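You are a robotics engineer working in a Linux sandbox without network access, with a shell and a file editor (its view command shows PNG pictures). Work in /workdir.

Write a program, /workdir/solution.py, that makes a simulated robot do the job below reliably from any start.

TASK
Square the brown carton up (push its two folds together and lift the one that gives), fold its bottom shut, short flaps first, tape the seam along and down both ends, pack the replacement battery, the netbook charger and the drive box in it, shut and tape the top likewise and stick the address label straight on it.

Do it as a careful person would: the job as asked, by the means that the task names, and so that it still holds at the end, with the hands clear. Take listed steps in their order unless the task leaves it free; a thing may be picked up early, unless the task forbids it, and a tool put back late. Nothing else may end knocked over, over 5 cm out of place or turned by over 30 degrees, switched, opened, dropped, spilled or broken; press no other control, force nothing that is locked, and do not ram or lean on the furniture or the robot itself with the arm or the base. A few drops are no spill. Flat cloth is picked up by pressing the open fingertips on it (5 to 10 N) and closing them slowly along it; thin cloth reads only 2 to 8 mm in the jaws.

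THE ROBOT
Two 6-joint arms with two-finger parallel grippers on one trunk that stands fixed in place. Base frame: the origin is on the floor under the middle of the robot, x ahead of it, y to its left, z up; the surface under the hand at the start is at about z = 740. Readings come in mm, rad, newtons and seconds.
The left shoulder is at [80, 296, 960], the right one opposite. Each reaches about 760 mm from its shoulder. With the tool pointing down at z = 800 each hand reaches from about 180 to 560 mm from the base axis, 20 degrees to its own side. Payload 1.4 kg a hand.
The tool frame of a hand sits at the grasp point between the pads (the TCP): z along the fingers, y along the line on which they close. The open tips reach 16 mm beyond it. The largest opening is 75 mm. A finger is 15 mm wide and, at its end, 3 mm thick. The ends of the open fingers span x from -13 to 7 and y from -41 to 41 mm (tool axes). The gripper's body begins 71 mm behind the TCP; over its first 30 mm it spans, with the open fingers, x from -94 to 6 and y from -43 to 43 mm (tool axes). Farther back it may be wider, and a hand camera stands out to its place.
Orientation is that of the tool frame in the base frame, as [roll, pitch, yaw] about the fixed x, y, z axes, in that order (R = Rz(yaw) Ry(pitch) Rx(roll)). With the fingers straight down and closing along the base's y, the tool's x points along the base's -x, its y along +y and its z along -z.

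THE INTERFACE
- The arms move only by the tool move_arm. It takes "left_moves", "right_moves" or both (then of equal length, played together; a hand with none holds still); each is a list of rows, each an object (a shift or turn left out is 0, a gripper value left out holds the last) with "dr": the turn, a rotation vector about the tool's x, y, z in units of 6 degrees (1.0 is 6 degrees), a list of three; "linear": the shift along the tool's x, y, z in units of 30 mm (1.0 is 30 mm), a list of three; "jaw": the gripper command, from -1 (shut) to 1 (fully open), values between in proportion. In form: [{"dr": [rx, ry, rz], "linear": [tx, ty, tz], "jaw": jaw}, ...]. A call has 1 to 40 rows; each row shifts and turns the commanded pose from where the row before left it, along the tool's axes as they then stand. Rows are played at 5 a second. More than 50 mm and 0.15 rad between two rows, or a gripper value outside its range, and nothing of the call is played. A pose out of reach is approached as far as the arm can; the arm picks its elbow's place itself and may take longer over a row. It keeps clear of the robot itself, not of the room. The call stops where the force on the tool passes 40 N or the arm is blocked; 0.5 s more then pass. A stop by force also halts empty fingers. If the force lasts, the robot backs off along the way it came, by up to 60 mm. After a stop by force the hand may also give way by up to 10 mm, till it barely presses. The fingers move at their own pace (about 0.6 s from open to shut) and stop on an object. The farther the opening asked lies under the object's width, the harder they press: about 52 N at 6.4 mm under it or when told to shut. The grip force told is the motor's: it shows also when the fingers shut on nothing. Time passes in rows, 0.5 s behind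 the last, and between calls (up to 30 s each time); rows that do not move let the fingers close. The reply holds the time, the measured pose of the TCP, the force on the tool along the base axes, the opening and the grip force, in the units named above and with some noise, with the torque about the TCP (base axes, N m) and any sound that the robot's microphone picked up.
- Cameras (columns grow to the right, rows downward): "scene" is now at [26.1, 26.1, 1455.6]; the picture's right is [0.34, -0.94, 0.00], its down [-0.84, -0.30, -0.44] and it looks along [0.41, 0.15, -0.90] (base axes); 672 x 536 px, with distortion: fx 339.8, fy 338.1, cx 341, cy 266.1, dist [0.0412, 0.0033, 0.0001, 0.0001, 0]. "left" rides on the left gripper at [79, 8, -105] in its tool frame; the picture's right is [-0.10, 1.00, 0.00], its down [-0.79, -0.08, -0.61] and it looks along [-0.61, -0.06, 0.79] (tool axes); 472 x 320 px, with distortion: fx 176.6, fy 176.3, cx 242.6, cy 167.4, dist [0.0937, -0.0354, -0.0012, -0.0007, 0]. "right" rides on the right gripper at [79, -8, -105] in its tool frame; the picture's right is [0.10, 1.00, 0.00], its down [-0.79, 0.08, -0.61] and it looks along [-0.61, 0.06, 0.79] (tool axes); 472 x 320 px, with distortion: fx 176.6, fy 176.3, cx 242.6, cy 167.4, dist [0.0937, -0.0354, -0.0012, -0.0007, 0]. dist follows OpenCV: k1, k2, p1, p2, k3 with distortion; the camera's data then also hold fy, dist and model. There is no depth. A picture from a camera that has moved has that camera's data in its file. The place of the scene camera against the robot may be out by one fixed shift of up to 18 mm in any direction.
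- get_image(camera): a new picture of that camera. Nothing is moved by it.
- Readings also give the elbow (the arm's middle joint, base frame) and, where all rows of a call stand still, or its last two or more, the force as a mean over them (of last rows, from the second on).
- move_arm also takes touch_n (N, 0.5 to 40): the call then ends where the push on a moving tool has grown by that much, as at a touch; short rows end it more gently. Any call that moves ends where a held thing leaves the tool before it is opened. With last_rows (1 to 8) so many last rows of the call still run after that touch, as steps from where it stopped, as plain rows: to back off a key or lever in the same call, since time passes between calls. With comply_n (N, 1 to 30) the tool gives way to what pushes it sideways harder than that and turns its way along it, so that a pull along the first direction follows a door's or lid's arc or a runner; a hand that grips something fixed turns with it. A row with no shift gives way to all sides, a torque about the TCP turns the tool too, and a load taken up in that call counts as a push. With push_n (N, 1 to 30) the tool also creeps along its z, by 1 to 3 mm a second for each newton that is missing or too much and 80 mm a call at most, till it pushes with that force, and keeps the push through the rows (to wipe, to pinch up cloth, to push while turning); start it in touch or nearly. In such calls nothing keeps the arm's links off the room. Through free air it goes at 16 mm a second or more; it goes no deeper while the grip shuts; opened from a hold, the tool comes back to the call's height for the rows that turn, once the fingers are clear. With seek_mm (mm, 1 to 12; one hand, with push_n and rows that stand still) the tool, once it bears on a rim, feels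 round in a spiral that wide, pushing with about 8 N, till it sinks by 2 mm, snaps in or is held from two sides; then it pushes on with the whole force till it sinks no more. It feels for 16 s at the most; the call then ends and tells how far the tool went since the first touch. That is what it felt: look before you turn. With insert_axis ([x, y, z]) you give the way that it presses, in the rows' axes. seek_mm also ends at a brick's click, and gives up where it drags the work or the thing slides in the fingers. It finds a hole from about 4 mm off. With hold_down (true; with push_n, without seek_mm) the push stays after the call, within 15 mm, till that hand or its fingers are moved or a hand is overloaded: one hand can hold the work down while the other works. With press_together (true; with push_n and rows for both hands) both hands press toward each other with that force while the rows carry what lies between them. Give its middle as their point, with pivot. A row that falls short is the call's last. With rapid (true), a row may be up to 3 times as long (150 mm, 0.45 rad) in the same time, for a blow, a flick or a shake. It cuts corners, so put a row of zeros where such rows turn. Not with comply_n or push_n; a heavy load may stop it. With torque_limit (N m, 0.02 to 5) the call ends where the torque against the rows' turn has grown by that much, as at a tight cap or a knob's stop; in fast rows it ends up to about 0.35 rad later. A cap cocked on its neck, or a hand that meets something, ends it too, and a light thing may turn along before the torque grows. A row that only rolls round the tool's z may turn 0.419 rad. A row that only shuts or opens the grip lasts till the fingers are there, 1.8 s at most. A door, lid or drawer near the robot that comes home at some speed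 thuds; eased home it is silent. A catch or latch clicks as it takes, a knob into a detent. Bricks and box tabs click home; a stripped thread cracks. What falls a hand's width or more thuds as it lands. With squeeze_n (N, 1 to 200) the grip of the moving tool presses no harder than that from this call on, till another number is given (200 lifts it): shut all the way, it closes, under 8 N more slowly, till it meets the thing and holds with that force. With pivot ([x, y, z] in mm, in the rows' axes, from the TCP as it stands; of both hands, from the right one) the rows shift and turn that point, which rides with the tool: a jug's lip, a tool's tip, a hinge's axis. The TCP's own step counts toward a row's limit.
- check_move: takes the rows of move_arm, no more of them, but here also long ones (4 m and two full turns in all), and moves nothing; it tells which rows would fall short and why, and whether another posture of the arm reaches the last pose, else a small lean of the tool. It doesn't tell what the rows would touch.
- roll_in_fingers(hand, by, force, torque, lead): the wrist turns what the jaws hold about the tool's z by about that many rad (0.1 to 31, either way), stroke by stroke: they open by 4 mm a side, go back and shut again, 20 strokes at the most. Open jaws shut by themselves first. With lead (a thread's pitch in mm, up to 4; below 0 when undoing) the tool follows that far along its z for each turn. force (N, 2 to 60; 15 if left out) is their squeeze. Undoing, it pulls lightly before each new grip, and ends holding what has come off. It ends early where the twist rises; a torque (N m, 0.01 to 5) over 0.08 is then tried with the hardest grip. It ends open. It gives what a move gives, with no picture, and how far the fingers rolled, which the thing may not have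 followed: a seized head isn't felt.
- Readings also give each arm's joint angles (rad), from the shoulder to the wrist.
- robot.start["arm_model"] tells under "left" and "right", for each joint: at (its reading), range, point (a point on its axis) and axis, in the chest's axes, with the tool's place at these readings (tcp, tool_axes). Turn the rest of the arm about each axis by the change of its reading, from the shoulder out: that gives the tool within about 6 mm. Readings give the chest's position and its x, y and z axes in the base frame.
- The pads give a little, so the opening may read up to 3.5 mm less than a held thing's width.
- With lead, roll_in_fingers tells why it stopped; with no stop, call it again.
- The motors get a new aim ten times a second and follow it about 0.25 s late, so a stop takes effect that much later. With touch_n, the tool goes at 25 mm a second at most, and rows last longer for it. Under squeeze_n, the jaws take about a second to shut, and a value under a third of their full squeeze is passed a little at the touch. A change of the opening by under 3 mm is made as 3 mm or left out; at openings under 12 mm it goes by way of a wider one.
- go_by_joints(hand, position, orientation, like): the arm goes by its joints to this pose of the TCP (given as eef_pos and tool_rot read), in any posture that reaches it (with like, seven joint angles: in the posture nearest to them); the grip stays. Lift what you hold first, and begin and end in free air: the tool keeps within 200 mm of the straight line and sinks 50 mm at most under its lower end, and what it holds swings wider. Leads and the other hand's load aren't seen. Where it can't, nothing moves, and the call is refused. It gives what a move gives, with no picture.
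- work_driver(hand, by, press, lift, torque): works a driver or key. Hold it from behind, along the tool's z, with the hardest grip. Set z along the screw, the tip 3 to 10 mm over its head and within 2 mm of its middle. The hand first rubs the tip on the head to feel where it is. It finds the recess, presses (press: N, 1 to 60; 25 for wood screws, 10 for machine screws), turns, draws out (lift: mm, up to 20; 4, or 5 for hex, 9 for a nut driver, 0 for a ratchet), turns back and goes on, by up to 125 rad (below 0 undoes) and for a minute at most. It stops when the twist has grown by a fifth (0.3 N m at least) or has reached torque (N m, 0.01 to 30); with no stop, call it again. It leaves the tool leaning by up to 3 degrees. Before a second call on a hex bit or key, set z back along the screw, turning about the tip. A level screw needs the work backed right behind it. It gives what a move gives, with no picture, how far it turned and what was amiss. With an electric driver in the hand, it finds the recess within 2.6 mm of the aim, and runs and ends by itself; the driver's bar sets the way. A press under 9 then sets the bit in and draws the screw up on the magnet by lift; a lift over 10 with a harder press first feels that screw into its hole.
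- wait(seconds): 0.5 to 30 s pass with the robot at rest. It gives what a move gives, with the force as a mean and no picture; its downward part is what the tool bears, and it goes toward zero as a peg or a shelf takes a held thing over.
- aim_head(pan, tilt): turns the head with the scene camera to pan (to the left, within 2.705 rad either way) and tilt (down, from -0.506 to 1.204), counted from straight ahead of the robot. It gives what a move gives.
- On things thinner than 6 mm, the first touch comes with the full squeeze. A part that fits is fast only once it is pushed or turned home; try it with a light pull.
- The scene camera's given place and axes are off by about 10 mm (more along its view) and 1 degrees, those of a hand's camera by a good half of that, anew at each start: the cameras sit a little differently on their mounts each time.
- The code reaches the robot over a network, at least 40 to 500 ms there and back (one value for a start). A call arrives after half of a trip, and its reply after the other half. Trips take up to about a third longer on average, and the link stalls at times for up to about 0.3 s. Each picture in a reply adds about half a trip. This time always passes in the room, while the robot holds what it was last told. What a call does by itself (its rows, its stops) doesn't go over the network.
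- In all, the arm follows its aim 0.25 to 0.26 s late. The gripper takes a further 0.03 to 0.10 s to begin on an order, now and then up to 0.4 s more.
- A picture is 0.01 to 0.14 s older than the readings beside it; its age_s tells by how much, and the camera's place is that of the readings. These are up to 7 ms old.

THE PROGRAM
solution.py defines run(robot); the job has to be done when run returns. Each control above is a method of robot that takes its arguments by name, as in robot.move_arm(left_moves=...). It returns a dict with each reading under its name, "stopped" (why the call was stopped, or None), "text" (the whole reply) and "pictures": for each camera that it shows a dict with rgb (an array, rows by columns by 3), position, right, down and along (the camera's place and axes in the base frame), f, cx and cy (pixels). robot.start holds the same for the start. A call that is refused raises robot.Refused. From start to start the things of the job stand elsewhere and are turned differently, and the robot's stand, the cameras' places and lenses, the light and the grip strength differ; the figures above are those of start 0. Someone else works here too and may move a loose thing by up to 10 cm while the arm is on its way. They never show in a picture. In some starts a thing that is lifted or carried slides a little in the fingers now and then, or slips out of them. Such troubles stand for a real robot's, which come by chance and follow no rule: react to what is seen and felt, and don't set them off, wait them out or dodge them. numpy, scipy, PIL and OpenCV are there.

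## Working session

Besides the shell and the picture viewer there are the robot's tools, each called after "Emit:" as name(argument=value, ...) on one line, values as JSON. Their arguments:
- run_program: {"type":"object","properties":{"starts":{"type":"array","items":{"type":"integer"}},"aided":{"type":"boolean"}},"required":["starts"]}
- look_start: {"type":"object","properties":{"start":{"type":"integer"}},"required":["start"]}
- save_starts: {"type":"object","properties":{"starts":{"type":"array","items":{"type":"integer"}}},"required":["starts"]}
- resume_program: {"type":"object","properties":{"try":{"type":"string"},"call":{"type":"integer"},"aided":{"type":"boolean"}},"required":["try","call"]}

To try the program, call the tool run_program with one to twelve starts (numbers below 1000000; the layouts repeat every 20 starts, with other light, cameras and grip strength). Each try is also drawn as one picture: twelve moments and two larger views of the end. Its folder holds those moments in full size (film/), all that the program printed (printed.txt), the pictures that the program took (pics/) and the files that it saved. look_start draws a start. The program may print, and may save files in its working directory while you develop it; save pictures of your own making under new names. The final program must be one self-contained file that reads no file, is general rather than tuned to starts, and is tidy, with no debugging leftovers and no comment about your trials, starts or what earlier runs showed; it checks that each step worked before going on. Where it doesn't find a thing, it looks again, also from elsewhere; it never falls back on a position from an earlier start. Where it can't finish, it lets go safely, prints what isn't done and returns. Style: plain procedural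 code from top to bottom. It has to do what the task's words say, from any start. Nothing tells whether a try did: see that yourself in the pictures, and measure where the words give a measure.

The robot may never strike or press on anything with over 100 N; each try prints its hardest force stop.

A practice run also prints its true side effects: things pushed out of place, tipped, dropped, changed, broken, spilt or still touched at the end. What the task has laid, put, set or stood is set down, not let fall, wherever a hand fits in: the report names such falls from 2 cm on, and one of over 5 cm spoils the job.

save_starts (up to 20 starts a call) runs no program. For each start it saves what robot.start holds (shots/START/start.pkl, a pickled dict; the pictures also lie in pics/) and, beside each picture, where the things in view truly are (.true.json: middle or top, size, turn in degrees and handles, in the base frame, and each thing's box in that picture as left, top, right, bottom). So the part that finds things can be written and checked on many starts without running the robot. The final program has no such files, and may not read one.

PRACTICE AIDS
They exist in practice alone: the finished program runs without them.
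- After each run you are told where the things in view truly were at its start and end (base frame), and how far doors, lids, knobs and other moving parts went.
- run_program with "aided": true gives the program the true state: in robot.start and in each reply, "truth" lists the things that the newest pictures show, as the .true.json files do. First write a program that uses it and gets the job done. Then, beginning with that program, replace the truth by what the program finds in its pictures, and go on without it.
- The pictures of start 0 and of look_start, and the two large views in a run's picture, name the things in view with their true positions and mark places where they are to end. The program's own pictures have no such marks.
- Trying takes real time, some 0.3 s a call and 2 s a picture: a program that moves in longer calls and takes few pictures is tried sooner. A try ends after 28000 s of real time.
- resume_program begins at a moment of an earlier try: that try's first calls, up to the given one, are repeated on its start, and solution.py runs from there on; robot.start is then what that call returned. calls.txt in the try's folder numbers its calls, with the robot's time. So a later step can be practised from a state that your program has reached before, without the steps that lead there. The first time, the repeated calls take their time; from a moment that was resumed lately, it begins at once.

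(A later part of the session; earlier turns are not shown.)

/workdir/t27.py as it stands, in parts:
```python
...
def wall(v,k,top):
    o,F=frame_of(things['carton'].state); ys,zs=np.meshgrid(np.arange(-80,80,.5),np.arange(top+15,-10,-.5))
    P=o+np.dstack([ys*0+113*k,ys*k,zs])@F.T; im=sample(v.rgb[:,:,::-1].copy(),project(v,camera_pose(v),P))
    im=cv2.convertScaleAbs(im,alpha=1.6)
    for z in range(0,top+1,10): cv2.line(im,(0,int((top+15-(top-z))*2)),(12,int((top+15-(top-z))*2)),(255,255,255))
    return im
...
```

```bash
cd /workdir
cat src/survey.py src/vision.py
```

```text
# ---------------------------------------------------------------- getting to know the table and the arms

# Where each thing may lie at the start: the ranges of x and y, and the turns to try.
PLACES = {"leaflet": ((640, 950), (-80, 380), range(-102, -77, 3)),
          "feeder": ((450, 830), (-420, 120), range(-132, -47, 7)),
          "gun": ((280, 660), (-640, -160), range(-35, 46, 5)),
          "carton": ((180, 580), (-240, 200), range(-126, -53, 3)),
          "drive box": ((170, 730), (-300, 520), range(0, 180, 12)),
          "battery": ((170, 730), (-300, 520), range(0, 180, 6)),
          "charger": ((170, 730), (-300, 520), range(0, 180, 12))}
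MOUNT = {side: (vec(79, 8 * s, -105), axes_of(vec(-0.10 * s, 1, 0), vec(-0.79, -0.08 * s, -0.61), vec(-0.61, -0.06 * s, 0.79)))
         for side, s in zip(SIDES, (1, -1))}
APEXES = np.array([(5.5, 39.5, 16), (5.5, -39.5, 16)])       # the open fingertips as a hand's camera sees them
ARM_SPREAD = np.r_[np.radians([1, 1, 1.2, 3, 1.5, 1.5]), 8, 8, 6, 6, 6, 6, np.radians([0.7, 0.7, 0.7])]
SCENE_SPREAD = np.r_[13, 13, 13, np.radians([1, 1, 1])]
NUDGE_SPREAD = np.r_[0.7, 0.7, 0.7, np.radians([0.12, 0.12, 0.12])]


def find_all():
    """Find every thing in the scene picture, turning the head for those that don't show."""
    found = []
    for pan, tilt in ((0, 1.0), (0.35, 0.9), (-0.35, 0.9), (0, 0.75)):
        call("aim_head", pan=pan, tilt=tilt)
        view = look("scene")
        bot.table = bot.table or table_edges(view)
        for name in [name for name in PLACES if name not in found]:
            thing = new_thing(name, 0, 0, 0)
            if search(view, thing, *PLACES[name]) > 0.42:
                adjust([view], [thing], [(thing.state, thing.state.copy(), 15.0)])
                found.append(name)
            else:
                del things[name]
        if len(found) == len(PLACES):
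            if pan or tilt != 1.0:
                call("aim_head", pan=0, tilt=1.0)
                view = look("scene")
            return view
    raise Trouble("not found: " + ", ".join(name for name in PLACES if name not in found))


def in_sight(arm, pose, targets):
    """Which targets the hand's camera sees from each pose, past the fingers, and how far away they are."""
    (p, R), (position, axes) = pose, MOUNT[arm.side]
    d = (targets - (p + R @ position)[..., None, :]) @ (R @ axes)
    u, v = np.abs(d[..., 0]) / np.maximum(d[..., 2], 1), d[..., 1] / np.maximum(d[..., 2], 1)
    return (u < 1.05) & (v > -0.75) & ((v < -0.05) | ((u > 0.35 + v * 1.1) & (v < 0.6))), size(d)


def survey_poses(arm, targets, count):
    """Poses that differ much in their joint angles and that all show many of the targets."""
    q = np.random.default_rng(1).uniform([-0.3, -0.1, 0.6, -0.3, 0.6, -1.8], [1.3, 1.1, 2.1, 1.4, 2.55, 1.8], (12000, 6))
    p, R = true_pose(arm.side, q, arm.cal)
    seen, far = in_sight(arm, (p, R), targets)
    worth = (seen * np.minimum(1, 330 / far)).sum(1) * (ease_of(arm, (p, R)) > 40) * (p[:, 2] > 850)
    best = np.argsort(-worth)[:250]
    chosen = [best[0]]
    while len(chosen) < count:
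        apart = size((q[best, None] - q[chosen]) * vec(2, 2, 2, 1.5, 1.5, 0.7)).min(1)
        chosen.append(best[np.argmax(apart * worth[best])])
    order = [chosen.pop(0)]
    while chosen:
        order.append(chosen.pop(int(np.argmin(size(q[chosen] - q[order[-1]])))))
    return list(zip(p[order], R[order]))


def align(view):
    """Nudge a hand's view so that the things lie where its picture has them."""
    (eye, axes), mask = camera_pose(view), open_pixels(view)
    sweep = np.radians(np.arange(-8, 8.1, 1.0))
    turns = np.stack(np.meshgrid(sweep, sweep, sweep[2::3]), -1).reshape(-1, 3) @ axes.T
    score = 0
    for thing in things.values():
        parts = parts_of(thing)
        points, outward, number = outline(parts, eye, max(p[2].max() for p in parts) / 5, other_parts(thing))
        points = eye + (points - eye) @ Rot.from_rotvec(turns).as_matrix()
        score = score + (contrast(view, (eye, axes), parts, points, outward, number, mask)[0]).sum(1)
    view.nudge[3:] = turns[np.argmax(score)]
    adjust([view], list(things.values()), [(view.nudge, view.nudge.copy(), vec(12, 12, 12, 0.04, 0.04, 0.04))], (8, 6, 4, 3))


def apex_pixels(view):
    return project(view, shifted((view.position, view.axes), bot.arms[view.camera].cal[9:]), APEXES)


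def seen_apexes(views):
    """Where several pictures of one hand's camera show its open fingertips."""
    bright = np.percentile([view.colours[..., 0] for view in views], 85, axis=0).astype(np.float32)
    found = []
    for at in apex_pixels(views[0]):
        grid = at + np.dstack(np.meshgrid(*[np.arange(-10, 10.1, 0.25)] * 2))
        patch = sample(bright, grid)
        labels = cv2.connectedComponents((patch < (patch.min() + np.median(patch[:40])) / 2).astype(np.uint8))[1]
        finger = grid[labels == labels[-1, patch[-1].argmin()]]
        found.append(finger[finger[:, 1] < finger[:, 1].min() + 3].mean(0))
    return np.array(found)


def calibrate(scene, series):
    """Work out the true places of the cameras, the hands and the things together, from a series of views by each hand."""
    views, shown = [scene] + sum(series, []), list(things.values())
    for view in views[1:]:
        align(view)
    free = [(bot.scene_cal, 0, SCENE_SPREAD)] + [(arm.cal, 0, ARM_SPREAD) for arm in bot.arms.values()]
    free += [(thing.state, thing.state.copy(), 30.0) for thing in shown] + [(view.nudge, 0, NUDGE_SPREAD) for view in views[1:]]
    adjust(views, shown, free, (4, 5, 4))
    apexes = np.array([seen_apexes(one) for one in series])
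    return adjust(views, shown, free, (4, 3), lambda: apexes - [apex_pixels(one[0]) for one in series])


def table_edges(view):
    """The x of the table's near edge and the y of its left edge, as far as the picture shows its wood."""
    pose, mask = camera_pose(view), open_pixels(view)
    xs, ys = np.arange(150, 620, 5.0), np.arange(600, -500, -5.0)
    pixels = project(view, pose, np.dstack(np.meshgrid(xs, ys, TABLE)))
    change = differ(sample(view.colours, pixels, 1), wood_colour(view, pose, mask))
    wood = (np.abs(change) < vec(0.6, 0.25, 0.12)).all(-1) & (sample(mask, pixels) > 0.99)
    wood = cv2.morphologyEx(wood.astype(np.uint8), cv2.MORPH_OPEN, np.ones((5, 5)))
    return np.percentile(xs[wood.argmax(1)[wood.any(1)]], 35), np.percentile(ys[wood.argmax(0)[wood.any(0)]], 65)


def on_table(points):
    """How far from the table's edges points lie."""
    return np.minimum(points[..., 0] - bot.table[0], bot.table[1] - points[..., 1])


def survey():
    new_thing("all", 0, 0, 0, model=[part((450, 0, 0), (400, 700, 85), UNSEEN), part((800, 150, 133), (190, 300, 133), UNSEEN)])
    park(*bot.arms.values())
    del things["all"]
    scene, series = find_all(), []
    targets = [parts_of(things[name])[0][0] for name in ITEMS + ("feeder", "gun")] * 2
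    origin, axes = frame_of(things["carton"].state)
    targets += [origin + axes @ vec(x, y, 5) for x in (-110, 250) for y in (-110, 110)]
    for arm in bot.arms.values():
        series.append([])
        for pose in survey_poses(arm, np.array(targets), 9):
            travel(arm, pose)
            series[-1].append(look(arm.side))
        park(arm)
    if np.median(calibrate(scene, series)) < 0.4:
        raise Trouble("the cameras' pictures don't agree")
    for arm in bot.arms.values():
        arm.goal, arm.bias = pose_of(arm), np.zeros(6)
    bot.table = table_edges(scene)

# ---------------------------------------------------------------- seeing

# How brightness, green / blue and red / green change from a part of each kind to what lies round it.
CONTRAST = np.array([(1.2, 0.6, 0.6), (-1.3, 0, 0), (0.8, 11, -18), (0.2, 0.6, -2), (0, 1.8, -0.5), (-2.5, 1.5, 0), (0, -1, -4.5)])


def view_from(reply, camera):
    picture = reply["pictures"][camera]
    rgb = cv2.GaussianBlur(picture["rgb"].astype(np.float32), (0, 0), 0.7) + 8
    view = SimpleNamespace(
        camera=camera, f=vec(picture["f"], picture.get("fy", picture["f"])), c=vec(picture["cx"], picture["cy"]),
        dist=np.array(picture.get("dist", [0.0] * 5)), position=np.array(picture["position"], float),
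        axes=Rot.from_matrix(axes_of(picture["right"], picture["down"], picture["along"])).as_matrix(),
        colours=np.dstack([rgb.mean(2), np.log(rgb[..., 1] / rgb[..., 2]), np.log(rgb[..., 0] / rgb[..., 1])]),
        arms={side: (arm.q + flex(arm, arm.q), arm.width) for side, arm in bot.arms.items()}, nudge=np.zeros(6))
    if camera in SIDES:
        p, R = forward(camera, bot.arms[camera].q)[:2]
        view.position, view.axes = (view.position - p) @ R, R.T @ view.axes
    return view


def look(camera):
    call("wait", seconds=0.5)
    return view_from(call("get_image", camera=camera), camera)


def shifted(pose, by):
    return pose[0] + by[:3], Rot.from_rotvec(by[3:]).as_matrix() @ pose[1]


def camera_pose(view):
    if view.camera == "scene":
        return shifted((view.position, view.axes), bot.scene_cal + view.nudge)
    cal = bot.arms[view.camera].cal
    p, R = true_pose(view.camera, view.arms[view.camera][0], cal)
    position, axes = shifted((view.position, view.axes), cal[9:])
    return shifted((p + R @ position, R @ axes), view.nudge)


def project(view, pose, points):
    d = (points - pose[0]) @ pose[1]
    x, y = np.moveaxis(d[..., :2] / np.maximum(d[..., 2:], 1e-3), -1, 0)
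    k1, k2, p1, p2, k3 = view.dist
    r2 = np.minimum(x * x + y * y, 3.0)
    g = 1 + r2 * (k1 + r2 * (k2 + r2 * k3))
    bent = np.stack([x * g + 2 * p1 * x * y + p2 * (r2 + 2 * x * x), y * g + p1 * (r2 + 2 * y * y) + 2 * p2 * x * y], -1)
    return np.where(x[..., None] ** 2 + y[..., None] ** 2 < 4, view.c + view.f * bent, -99)


def sample(image, pixels, blank=0):
    at = pixels.reshape(-1, 2).astype(np.float32)
    padded = np.resize(at, (len(at) // 1000 + 1, 1000, 2))
    values = cv2.remap(image, padded, None, cv2.INTER_LINEAR, borderValue=blank)
    return values.reshape((-1,) + image.shape[2:])[:len(at)].reshape(pixels.shape[:-1] + image.shape[2:])


def hit_distance(eye, rays, box):
    """How far along unit rays a box is met (infinite where it is not)."""
    start, way = (eye - box[0]) @ box[1], rays @ box[1] + 1e-9
    a, b = (-box[2] - start) / way, (box[2] - start) / way
    enter, leave = np.minimum(a, b).max(-1), np.maximum(a, b).min(-1)
    return np.where((enter < leave) & (leave > 0), enter, np.inf)


def open_pixels(view):
    """1 where the robot itself is not in the picture, else 0."""
    rows, columns = view.colours.shape[:2]
    grid = np.dstack(np.meshgrid(np.arange(1.5, columns, 4), np.arange(1.5, rows, 4)))
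    flat = cv2.undistortPoints(((grid - view.c) / view.f).reshape(-1, 1, 2), np.eye(3), view.dist)[:, 0]
    eye, axes = camera_pose(view)
    rays = unit(np.c_[flat, np.ones(len(flat))]) @ axes.T
    balls = np.vstack([body(bot.arms[side], q, width, holds=()) for side, (q, width) in view.arms.items()])
    to = balls[:, :3] - eye
    balls, to = balls[size(to) > balls[:, 3] + 25], to[size(to) > balls[:, 3] + 25]
    clear = (rays @ to.T < np.sqrt(size(to) ** 2 - (balls[:, 3] + 2) ** 2)).all(1) & np.isinf(hit_distance(eye, rays, CHEST))
    mask = cv2.resize(clear.reshape(grid.shape[:2]).astype(np.float32), (columns, rows))
    return cv2.erode(mask, np.ones((7, 7)), borderValue=0)


def silhouette(piece, eye, spacing):
    """Points round a part as it is seen from the eye, with the outward direction at each."""
    middle, axes, half, _, bevel = piece
    a = np.radians(np.arange(5.625, 360, 11.25))
    ring = np.c_[np.cos(a), np.sin(a)] * bevel + np.sign(np.c_[np.cos(a), np.sin(a)]) * (half[:2] - bevel)
    corners = middle + np.vstack([np.c_[ring, np.full(len(a), z)] for z in (-half[2], half[2])]) @ axes.T
    d = (corners - eye) @ tool_axes(middle - eye, vec(0.6, 0.7, 0.3))
    hull = cv2.convexHull((1000 * d[:, :2] / np.maximum(d[:, 2:], 1)).astype(np.float32), returnPoints=False)[:, 0]
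    start, edge = corners[hull], corners[np.roll(hull, -1)] - corners[hull]
    ends = np.cumsum(size(edge))
    at = np.arange(spacing / 2, ends[-1], spacing)
    i = np.searchsorted(ends, at)
    points = start[i] + edge[i] * (1 - (ends[i] - at) / size(edge[i]))[:, None]
    outward = unit(np.cross(edge[i], points - eye))
    return points, outward * np.sign(((points - middle) * outward).sum(1))[:, None]


def outline(parts, eye, spacing, others=(), inner=False):
    """Visible edge points of a thing's parts: the points, their outward directions and the number of their part.

    Edges of card that are seen against other card count only if inner is set; then it is also told which these are."""
    points, outward = zip(*[silhouette(piece, eye, spacing) for piece in parts])
    number = np.repeat(np.arange(len(parts)), [len(p) for p in points])
    points, outward = np.vstack(points), np.vstack(outward)
    kinds, faces = (np.array([piece[i] for piece in parts])[number] for i in (3, 1))
    rays, far = unit(points + 4 * outward - eye), size(points - eye)
    keep, within = kinds != UNSEEN, np.zeros(len(points), bool)
    for k, piece in enumerate(list(parts) + list(others)):
        met = hit_distance(eye, rays, (piece[0], piece[1], piece[2] - piece[4] * vec(0.12, 0.12, 0)))
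        met[number == k] = np.inf
        flush = (np.abs(faces[:, :, 2] @ piece[1][:, 2]) > 0.95) & (met < far + 25)
        alike = (kinds == piece[3]) & np.isfinite(met)
        keep &= np.where(alike, inner & (kinds == CARD) & ~flush & (met > far - 5), met > far - 1)
        within |= alike
    return (points[keep], outward[keep], number[keep], within[keep])[:3 + inner]


def contrast(view, pose, parts, points, outward, number, mask, wood=None):
    """How much the picture looks like an edge at each point, from -1 to 1, and how far the point is in view."""
    narrow = np.array([piece[2][:2].min() for piece in parts])[number, None]
    depth = np.minimum(narrow, 5 + narrow / 14)
    inside, outside = project(view, pose, points - outward * depth), project(view, pose, points + outward * np.maximum(depth, 6))
    inner, outer = sample(view.colours, inside, 1), sample(view.colours, outside, 1)
    weights, seen = CONTRAST[[parts[k][3] for k in number]], sample(mask, inside)
    fits = [np.clip((differ(inner, around) * weights).sum(-1), -1, 1) for around in (outer, outer if wood is None else wood)]
    return (fits[0] + fits[1]) / 2 * seen, seen


def differ(inner, outer):
    change = outer - inner
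    change[..., 0] = np.log(np.maximum(outer[..., 0], 1) / np.maximum(inner[..., 0], 1))
    return change


def wood_colour(view, pose, mask):
    pixels = project(view, pose, np.dstack(np.meshgrid(np.arange(250, 620, 10.0), np.arange(-500, 280, 10.0), TABLE)).reshape(-1, 3))
    pixels = pixels[sample(mask, pixels) > 0.99]
    return np.median(sample(view.colours, pixels), axis=0) if len(pixels) > 600 else None


def other_parts(thing):
    return [piece for t in things.values() if t is not thing for piece in parts_of(t)]


def search(view, thing, xs, ys, yaws):
    """Put the thing at that place within the ranges where the picture fits it best, and tell how well."""
    pose, mask, best = camera_pose(view), open_pixels(view), (-1.0, thing.state)
    for piece in other_parts(thing):
        cv2.fillConvexPoly(mask, project(view, pose, silhouette(piece, pose[0], 5)[0]).round().astype(np.int32), 0)
    wood = wood_colour(view, pose, mask)
    tiles = [np.array_split(np.arange(*span, 5.0), np.ceil((span[1] - span[0]) / 170)) for span in (xs, ys)]
    for tile in [np.dstack(np.meshgrid(x, y, 0.0)).reshape(-1, 3) for x in tiles[0] for y in tiles[1]]:
        middle = tile.mean(0)
        for yaw in yaws:
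            parts = parts_of(thing, np.r_[middle[:2], yaw, thing.state[3:]])
            points, outward, number = outline(parts, pose[0], max(p[2].max() for p in parts) / 5)
            fit, seen = contrast(view, pose, parts, points + (tile - middle)[:, None], outward, number, mask, wood)
            score = fit.sum(1) / np.maximum(seen.sum(1), 0.7 * len(points))
            score[on_table(parts[0][0] + tile - middle) < parts[0][2][:2].min() / 2 - 20] = -1
            if score.max() > best[0]:
                best = score.max(), np.r_[tile[score.argmax(), :2], yaw, thing.state[3:]]
    thing.state = best[1]
    return best[0]


def edge_marks(view, thing, mask, reach):
    """Where the picture shows the thing's edges, looking up to reach pixels from where they should be."""
    pose, parts = camera_pose(view), parts_of(thing)
    spacing = 4.5 * size(parts[0][0] - pose[0]) / view.f[0]
    edges = outline(parts, pose[0], spacing, other_parts(thing), True)
    points, outward, number, within = (one[sample(mask, project(view, pose, edges[0])) > 0.99] for one in edges)
    pixels = project(view, pose, points)
    along = unit(project(view, pose, points + unit(np.cross(outward, points - pose[0]))) - pixels)
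    normal = along[:, ::-1] * vec(1, -1)
    normal *= np.sign(((project(view, pose, points + outward) - pixels) * normal).sum(1))[:, None]
    offsets = np.arange(-reach - 1, reach + 2)
    profile = sum(sample(view.colours, (pixels + k * along)[:, None] + offsets[:, None] * normal[:, None], 1) for k in (-1.5, 0, 1.5)) / 3
    change = profile[:, 2:] - profile[:, :-2]
    change[..., 0] /= maximum_filter1d(profile[..., 0], 9, axis=1)[:, 1:-1] + 1
    strength = (change * CONTRAST[[parts[k][3] for k in number], None].reshape(-1, 1, 3)).sum(-1)
    card = np.array([parts[k][3] == CARD for k in number], bool)
    strength[card] = np.maximum(strength[card] * ~within[card, None], 1.3 * np.abs(change[card, :, 0]))
    peak = np.pad((strength[:, 1:-1] >= strength[:, :-2]) & (strength[:, 1:-1] >= strength[:, 2:]), ((0, 0), (1, 1)))
    k = np.clip((peak * strength * np.exp(-(offsets[1:-1] / reach) ** 2)).argmax(1), 1, 2 * reach - 1)
    before, top, after = (strength[np.arange(len(k)), k + i] for i in (-1, 0, 1))
    shift = k - reach + np.clip((before - after) / np.minimum(2 * (before - 2 * top + after), -1e-6), -1, 1)
    weight = np.clip((top - 0.08) / 0.25, 0, 1) * peak[np.arange(len(k)), k]
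    own = np.array([(point - parts[k][0]) @ parts[k][1] for point, k in zip(points, number)]).reshape(-1, 3)
    return SimpleNamespace(own=own, number=number, pixels=pixels + shift[:, None] * normal, normal=normal, weight=weight)


def edge_errors(view, pose, parts, marks):
    middles, axes = (np.array([p[i] for p in parts])[marks.number] for i in (0, 1))
    return ((project(view, pose, middles + apply(axes, marks.own)) - marks.pixels) * marks.normal).sum(1)


def adjust(views, shown, free, reaches=(6, 4, 3), more=list):
    """Change the free arrays till the edges of the shown things lie where the views have them.

    Each entry of free is (array, expected values, their spread); more gives further errors to make small.
    Tells the share of edges that fit in each view."""
    expected, spread = (np.concatenate([np.broadcast_to(f[i], f[0].shape) for f in free]) for i in (1, 2))

    def errors(x):
        for (array, _, _), values in zip(free, np.split(expected + x * spread, np.cumsum([len(f[0]) for f in free]))):
            array[:] = values
        parts = [parts_of(thing) for thing in shown]
        return [np.concatenate([edge_errors(view, pose, p, m) for p, m in zip(parts, row)])
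                for view, pose, row in zip(views, map(camera_pose, views), marks)] + [np.ravel(more())]

    x = (np.concatenate([f[0] for f in free]) - expected) / spread
    for reach in reaches:
        marks = [[edge_marks(view, thing, mask, reach) for thing in shown] for view, mask in zip(views, map(open_pixels, views))]
        weights = [np.concatenate([m.weight for m in row]) for row in marks] + [np.full(np.size(more()), 30.0)]
        e = np.concatenate(errors(x))
        slope = np.column_stack([(np.concatenate(errors(x + 1e-3 * step)) - e) / 1e-3 for step in np.eye(len(x))])
        change = np.zeros(len(x))
        for scale in np.geomspace(reach, max(0.5, reach / 6), 8):
            w = np.concatenate(weights) / (1 + ((e + slope @ change) / scale) ** 2)
            change = -np.linalg.solve(slope.T @ (slope * w[:, None]) + np.eye(len(x)), slope.T @ (e * w) + x)
        x = x + change
        left = errors(x)
    return [((np.abs(e) < 1) & (w > 0.2)).sum() / max(len(e), 20) for e, w in zip(left[:-1], weights)]
```

```bash
cd /workdir && cat src/handle.py
```

```text
# ---------------------------------------------------------------- finding, sliding and carrying things

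def refit(view, thing, widest):
    """Fit a thing to a view, looking for it farther and farther off. Tells the share of its edges that fit."""
    expected, found = thing.state.copy(), []
    spread = vec(12, 12, 8, 0.01, 4, 4, 8, 8, 3)[:len(expected)]
    for reach, turns in ((0, ()), (35, np.arange(-20, 21, 4)), (125, np.arange(-48, 49, 6)), (300, np.arange(-90, 90, 7.5))):
        if reach <= widest and (not found or max(fit for fit, _ in found) < 0.64):
            thing.state = expected.copy()
            if reach:
                search(view, thing, expected[0] + vec(-reach, reach), expected[1] + vec(-reach, reach), expected[2] + turns)
            fit = adjust([view], [thing], [(thing.state, thing.state.copy(), spread)], (8, 5, 3))[0]
            found.append((fit - min(apart(thing.state, expected), 120) / 1500, thing.state))
    fit, thing.state = max(found, key=lambda one: one[0])
    if fit<0.6 or len(found)>1 or not callable(thing.model) and fit<0.7: print('   fit',thing.name,view.camera,*['%.2f'%f for f,_ in found],thing.state)
    if fit < 0.42:
        thing.state = expected
    return fit


def locate(name, camera="scene"):
    """Find a thing anew, also where it has been moved. Tells how far it lay from where it was thought to be."""
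    thing = things[name]
    expected = thing.state.copy()
    if camera == "scene" or refit(look(camera), thing, 125) < 0.42:
        park(*[arm for arm in bot.arms.values() if not len(arm.holds)])
        if refit(look("scene"), thing, 300) < 0.42:
            raise Trouble("the %s is not to be seen" % name)
        if camera != "scene":
            return np.inf
    return apart(thing.state, expected)


def still_there(name):
    """Whether a thing is where it was, as far as it shows past the arms. If not, it is found anew; a false alarm is kept in mind."""
    thing = things[name]
    expected = thing.state.copy()
    refit(look("scene"), thing, 125)
    seen, thing.state = thing.state, expected
    if min(apart(seen, expected), apart(seen, thing.mirage)) < 12:
        return True
    if locate(name) < 12:
        thing.mirage = seen
    return False


def has_changed(before):
    """Whether the picture shows the carton as it is now thought to be, rather than as it was before. It is found anew."""
    park(*bot.arms.values())
    view, after = look("scene"), things["carton"]
    fit = refit(view, after, 125)
    things["carton"] = before
    if fit < 0.55 and refit(view, before, 125) > max(fit + 0.1, 0.5):
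        return False
    things["carton"] = after
    if fit < 0.42:
        locate("carton")
    return True


def look_round():
    """See whether things are still where they were, and find those that have been moved or have fallen."""
    park(*bot.arms.values())
    view = look("scene")
    for thing in things.values():
        expected = thing.state.copy()
        if thing.name == "carton":
            if refit(view, thing, 125) < 0.42:
                locate("carton")
        elif refit(view, thing, 0) > 0.5 or refit(view, thing, 125) < 0.6 or apart(thing.state, expected) < 12:
            thing.state = expected
        else: print('moved',thing.name,expected,thing.state)


def apart(a, b):
    """The distance between two states, with a degree counted as 1.5 mm."""
    return size((a[..., :3] - b[..., :3]) * vec(1, 1, 1.5))


def tip_pose(point, R, at=TIP):
    return point - apply(R, at), R


def backed(pose, by):
    """A pose drawn back along the fingers."""
    return pose[0] - pose[1][..., 2] * by, pose[1]


def within(frame, pose):
    return frame[0] + apply(frame[1], pose[0]), frame[1] @ pose[1]


def raised(pose, by):
    return pose[0] + Z * by, pose[1]


def reach(arm, pose):
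    travel(arm, pose)
    settle(arm)


def press(arm, path, push, **options):
    """Follow a path in touch with something."""
    return follow((arm, path, push), learn=False, **options)


def leave(*moves):
    """Stop pushing and leave from where the hands have got to. Each move is an arm and its shift."""
    poses = [pose_of(arm) for arm, _ in moves]
    follow(*[(arm, [(p, R)] * 2 + line((p, R), (p + by, R), 12), np.zeros(3)) for (arm, by), (p, R) in zip(moves, poses)], learn=False)


def let_off(arm, by):
    leave((arm, by))


def tools(tilts, turns=30, rolls=30):
    """Tool orientations at these angles from straight down, leaning to all sides and rolled all ways."""
    return np.array([turn(Z, az) @ turn(-Y, tilt) @ turn(Z, roll) @ tool_axes(-Z, X) for tilt in tilts
                     for az in (range(0, 360, turns) if tilt else (0,)) for roll in range(0, 360, rolls)])


def tilt_of(R):
    return np.degrees(np.arccos(np.clip(-R[..., 2, 2], -1, 1)))


def states_between(a, b, step=8.0):
    return a[:3] + (b[:3] - a[:3]) * np.r_[0, eased(int(apart(a, b) / step) + 2)][:, None]


def way_round(a, b, step=8.0):
    """States along which the standing carton is slid from one to another, on a curve that clears what stays in its place."""
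    footprint = balls_of([part(Z * 50, (113, 73, 25), CARD)], 20)
    straight, bulges = states_between(a, b, step), grid_of(range(-90, 31, 30), range(-60, 61, 30), (0,))
    if room_for(straight, footprint)[0].min() > 22:
        return straight
    ways = straight + bulges[:, None] * np.sin(np.linspace(0, np.pi, len(straight)))[:, None]
    return max(ways, key=lambda way: min(room_for(way[1:-1], footprint)[0].min(), on_table(way).min() - 50, 22) - size(way - straight).max() / 20)


def rub(moves, force):
    """Press fingertips on a thing, take it along and leave it. Each move is an arm and its poses."""
    def nearer(arm, end):
        p, R = pose_of(arm)
        return arm.goal[0] + (end[0] - p) * vec(1, 1, 0), turn(Z, np.degrees(rotvec(end[1] @ R.T)[2])) @ arm.goal[1]

    follow(*[(arm, line(arm.goal, raised(path[0], 8), 10)) for arm, path in moves])
    follow(*[(arm, line(arm.goal, path[0], 4) + path[:1] * 2, -Z * force) for arm, path in moves], learn=False)
    follow(*[(arm, path, (unit(path[-1][0] - path[0][0] + 1e-6) / 2 - Z) * force) for arm, path in moves], learn=False)
    for _ in range(2):
        follow(*[(arm, line(arm.goal, nearer(arm, path[-1]), 4), arm.push) for arm, path in moves], learn=False)
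    follow(*[(arm, [pose_of(arm)] * 2, -Z * force * 0.8) for arm, _ in moves], learn=False)
    leave(*[(arm, Z * 50) for arm, _ in moves])


def on_spots(spots, R):
    """The poses of all these orientations with the lowest edge of the fingertips on each of some spots."""
    return tuple(np.concatenate(one) for one in zip(*[tip_pose(spot + Z * 7.5 * np.abs(R[:, 2, :1]), R) for spot in spots]))


def slide(name, goal, spots, jaw, force=5, R=tools((0, 15, 30, 42))):
    """Slide a thing to a goal state by pressing the fingertips on one of some spots of its top."""
    thing = things[name]
    flat = thing.model is MODELS[name]
    poses = on_spots(spots, R[np.abs(R[:, 2, 1]) * jaw < 1])
    for _ in range(3):
        ends = placed(np.array([thing.state[:3], goal[:3]])[:, None], poses)
        ease = {side: np.min([ease_of(arm, raised(ends, z), (name, "table"), NOBODY, jaw) for z in (0, 50)], axis=(0, 1)).clip(None, 20) - tilt_of(poses[1]) / 8
                for side, arm in bot.arms.items()}
        arm = bot.arms[max(SIDES, key=lambda side: ease[side].max())]
        pose = picked(poses, ease[arm.side].argmax())
        if ease[arm.side].max() < -4:
            raise Trouble("the %s is out of reach" % name)
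        park(other(arm))
        arm.jaw = jaw
        reach(arm, raised(placed(thing.state, pose), 50))
        if locate(name, arm.side) > 25 if flat else not still_there(name):
            continue
        way = states_between if flat or thing.model is lying else way_round
        rub([(arm, [placed(state, pose) for state in way(thing.state, goal)])], force)
        thing.state[:3] = goal[:3]; cshow('slid',DBG.aid)
        locate(name, arm.side if flat else "scene")
        if apart(thing.state, goal) < 14:
            break


def item_grips(name, tilts=range(-45, 46, 15), shifts=(0,)):
    """Poses of a hand that holds an item across its width, in the item's frame."""
    flip, tilt, shift = grid_of((1, -1), tilts, shifts).T
    R = turn(Y, tilt) @ tool_axes(-Z, X * flip[:, None])
    height = 4 + 7.5 * np.abs(R[:, 2, 0]) + max(0, 2 * MODELS[name][0][2][2] - 22)
    return tip_pose(np.c_[shift, 0 * shift, height] + R[:, :, 2] * vec(8, 0, 0), R)


def open_for(name):
    return min(75, 2 * MODELS[name][0][2][1] + 20)


def held_balls(model, grip, spacing=28):
    balls = balls_of(model, spacing)
    return np.c_[(balls[:, :3] - grip[0]) @ grip[1], np.full(len(balls), 2.0)]


def grip_seen(arm, name, grip, cameras):
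    """The hand's pose in the frame of what it holds, as some cameras show it: the thing may have slid between the pads."""
    views, (p, R) = [look(camera) for camera in cameras], pose_of(arm)

    def slid(by):
        return shifted(grip, np.r_[grip[1] @ by[:3], grip[1] @ np.radians(by[3:])])

    def model(by):
        at, axes = slid(by)[0], R @ slid(by)[1].T
        return [(p + axes @ (middle - at) - Z * TABLE, axes @ own, *rest) for middle, own, *rest in MODELS[name]]

    thing = SimpleNamespace(model=model, state=np.zeros(9))
    free = [(thing.state, 0, vec(1e-3, 1e-3, 1e-3, 6, 0.7, 5, 0.7, 4, 0.7))] + [(view.nudge, 0, 2 * NUDGE_SPREAD) for view in views]
    fits = adjust(views, [thing], free, (9, 6, 4, 3))
    print('   in hand',name,cameras,np.round(fits,2),thing.state[3:]); DBG.held=thing
    return slid(thing.state[3:]) if max(fits) > 0.4 else grip


def take(arm, name, grip, jaw, widths, squeeze, load):
    """Grip a thing. Tells whether it is in the hand; it is not if it had been moved or the jaws missed it."""
    thing = things[name]
    arm.jaw = jaw
    reach(arm, backed(placed(thing.state, grip), 55))
    if locate(name, arm.side) > 20:
        return False
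    pose = placed(thing.state, grip)
    go(arm, *backed(pose, 30), step=10)
    stopped = go(arm, *pose, step=7, learn=False); brief(arm,'at')
    if not stopped and lag(arm) < 7:
        settle(arm)
    set_jaw(arm, 0, squeeze_n=squeeze)
    print('take',name,arm.side,arm.width)
    if stopped or np.abs(arm.width - widths).min() > 5:
        set_jaw(arm, jaw)
        go(arm, *backed(pose, 55), step=10, learn=False)
        return False
    arm.holds, arm.load = held_balls(MODELS[name], grip), (load[0], (load[1] - grip[0]) @ grip[1])
    arm.held = SimpleNamespace(name=name, state=things.pop(name).state, grip=grip, jaw=jaw, width=arm.width)
    return True


def dropped(arm):
    """Note that what the hand held now lies somewhere under it, on the table or in the open carton. Tells its name."""
    held, carton = arm.held, things["carton"]
    p, R = pose_of(arm)
    axes = R @ held.grip[1].T
    p = p - axes @ held.grip[0]
    origin, carton_axes = frame_of(carton.state)
    inside = carton.model is standing and carton.state[3] < 120 and (np.abs((p - origin) @ carton_axes)[:2] < HALF[:2]).all()
    if held.name not in ITEMS or not inside:
        new_thing(held.name, *p[:2], np.degrees(np.arctan2(axes[1, 0], axes[0, 0])))
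    arm.held, arm.holds, arm.load = None, (), None
    return held.name


def set_down(arm, pose, jaw):
    """Lower what the hand holds from a little above a pose till it rests, and open the jaws."""
    go(arm, *raised(pose, 2), step=6, learn=False)
    arm.load = None
    press(arm, [raised(pose, 1), pose, pose], np.zeros(3))
    arm.held, arm.holds = None, ()
    set_jaw(arm, jaw)


def put_down(arm, goal):
    """Lay what the hand holds on the table."""
    held = arm.held
    travel(arm, raised(placed(goal, held.grip), 40))
    pose = placed(goal, grip_seen(arm, held.name, held.grip, (arm.side,)))
    go(arm, *raised(pose, 20), step=8)
    settle(arm)
    set_down(arm, pose, held.jaw)
    new_thing(held.name, *goal)
    go(arm, *backed(pose, 55), step=10)
    locate(held.name, arm.side); tshow(held.name)


WEIGHTS = {"battery": 3.0, "charger": 1.8, "drive box": 1.3}


def take_item(arm, name, grip):
    half = MODELS[name][0][2]
    return take(arm, name, grip, open_for(name), 2 * half[1:] - 1, 14 if name == "drive box" else 35, (WEIGHTS[name], Z * half[2]))


def grip_ease(arm, name, states, grips, without=()):
    """The ease of each grip on an item in each state."""
    poses = placed(states[:, None], grips)
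    return np.minimum(*[ease_of(arm, pose, ("table",), NOBODY, open_for(name), without + (name,)) for pose in (poses, backed(poses, 55))])


def fetch_nearer(name):
    """Slide an item that no grip reaches to where one does."""
    now, balls = things[name].state, balls_of(MODELS[name])
    states = now + grid_of(range(-135, 76, 15), range(-75, 76, 15), (0,))
    ease = np.min([np.max([grip_ease(arm, name, states, item_grips(name)).max(1) for arm in bot.arms.values()], axis=0),
                   on_table(placed_balls(states, balls)).min(1) + 20] + [
                   gaps(placed_balls(on_way, balls), skip=(name, "table")).min(1) + 5 for on_way in (states, (states + now) / 2)], axis=0)
    slide(name, states[np.argmax(np.minimum(ease, 20) - apart(states, now) / 20)], [Z * 2 * MODELS[name][0][2][2]], 0)


def hindrance(name, states):
    """How much an item lies in the way of later steps, for each of its states."""
    return sum(np.clip(5 - item_gap(name, states, zone) / 7, 0, 5) for zone in bot.needed)


def awkwardness(name, states):
    """How hard it will be for the left hand to take an item for packing, beside the carton as it then stands."""
    new_thing("open carton", *bot.packing, 94, 0, 0, 0, 0, 0, model=standing)
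    ease = [grip_ease(bot.arms["left"], name, states, grips, ITEMS + ("carton",)).max(1) for grips in (bot.packing_grips[name], item_grips(name))]
    del things["open carton"]
    return 5 * (ease[0] < 10) + 8 * (np.maximum(*ease) < 10)


def best_move(name, zone, handy, movable):
    """The best way to put an item down outside a zone: score, arm, grip and goal. The movable items may have to give way."""
    grips, now = item_grips(name), things[name].state
    states = grid_of(np.arange(bot.table[0] + 12, 600, 25), np.arange(bot.table[1] - 14, -400, -24), now[2] + np.arange(-90, 91, 15))
    states = states[(item_gap(name, states, zone) > 16) & (apart(states, now) > 20)]
    spread = placed_balls(states, balls_of(MODELS[name], 50))
    room = gaps(spread, skip=movable + (name, "table")).min(1)
    cost = apart(states, now) / 100 + np.clip(50 - room, 0, 30) / 6 + sum(3 * (thing_gap(spread, things[item]).min(1) < 35) for item in movable)
    cost += 99 * ((room < 20) | (on_table(spread).min(1) < -12)) + (0 if handy else hindrance(name, states))
    states, cost = (a[np.argsort(cost)[:min(1200, (cost < 99).sum())]] for a in (states, cost))
    if handy:
        cost += sum(40 * (grip_ease(bot.arms["left"], name, states, some, movable).max(1) < 10) for some in (handy, grips))
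    else:
        cost += awkwardness(name, states)
    options = [(-np.inf, None, None, None)]
    for arm in bot.arms.values():
        here = np.minimum(grip_ease(arm, name, now[None], grips)[0], 18)
        if here.max() > 2 and len(states):
            some = picked(grips, here > 2)
            ease = np.minimum(grip_ease(arm, name, states, some, movable), here[here > 2])
            score = ease * 0.7 - 100 * (ease < 2) - cost[:, None] - tilt_of(some[1]) / 12
            i, k = np.unravel_index(score.argmax(), score.shape)
            options.append((score[i, k], arm, picked(some, k), states[i]))
    return max(options, key=lambda option: option[0])


def move_item(name, zone, handy=None, movable=()):
    """Put an item down outside a zone; if there is room, also off the places needed later and where it is handy for packing.

    With handy, some grips, it goes where the left hand can take it by one of these, or else at all."""
    for _ in range(6):
        score, arm, grip, goal = best_move(name, zone, handy, movable)
        if arm is None:
            print('fetch',name,things[name].state)
            fetch_nearer(name)
            continue
        print('move',name,round(score),arm.side,things[name].state.round(),goal.round(),tilt_of(grip[1]).round(),movable)
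        if score < -70:
            raise Trouble("no room for the " + name)
        now = things[name].state[None]
        if not handy and item_gap(name, now, zone) > 10 and hindrance(name, goal[None]) > hindrance(name, now) - 2:
            return
        place = placed_balls(goal, balls_of([part(Z, MODELS[name][0][2] + vec(12, 20, 0), UNSEEN)], 14))
        in_way = [item for item in movable if item_gap(item, things[item].state[None], place) < 10]
        if in_way or movable and grip_ease(arm, name, goal[None], stacked([grip])) < 5:
            for item in in_way:
                move_item(item, np.vstack([zone, place]))
            movable = ()
            continue
        park(other(arm))
        if take_item(arm, name, grip):
            go(arm, *raised(arm.goal, 45), step=10)
            put_down(arm, goal)
            return
    raise Trouble("the %s could not be moved" % name)


def items_after(name):
    return tuple(item for item in ITEMS[ITEMS.index(name) + 1:] if item in things)


def item_gap(name, states, zone):
    """How far an item lies from the low balls of a zone, for each of its states."""
    low = zone[zone[:, 2] - zone[:, 3] < TABLE + 45]
    cells = np.unique((low[:, :2] / 14).round(), axis=0) * 14
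    origin, axes = frame_of(states)
    x, y = np.moveaxis(np.abs((cells - origin[:, None, :2]) @ axes[:, :2, :2]) - MODELS[name][0][2][:2], -1, 0)
    return corner_gap(x, y).min(1)


def clear(zone):
    """Move the items out of a zone."""
    for name in ITEMS:
        if name in things and item_gap(name, things[name].state[None], zone)[0] < 10:
            move_item(name, zone)
```

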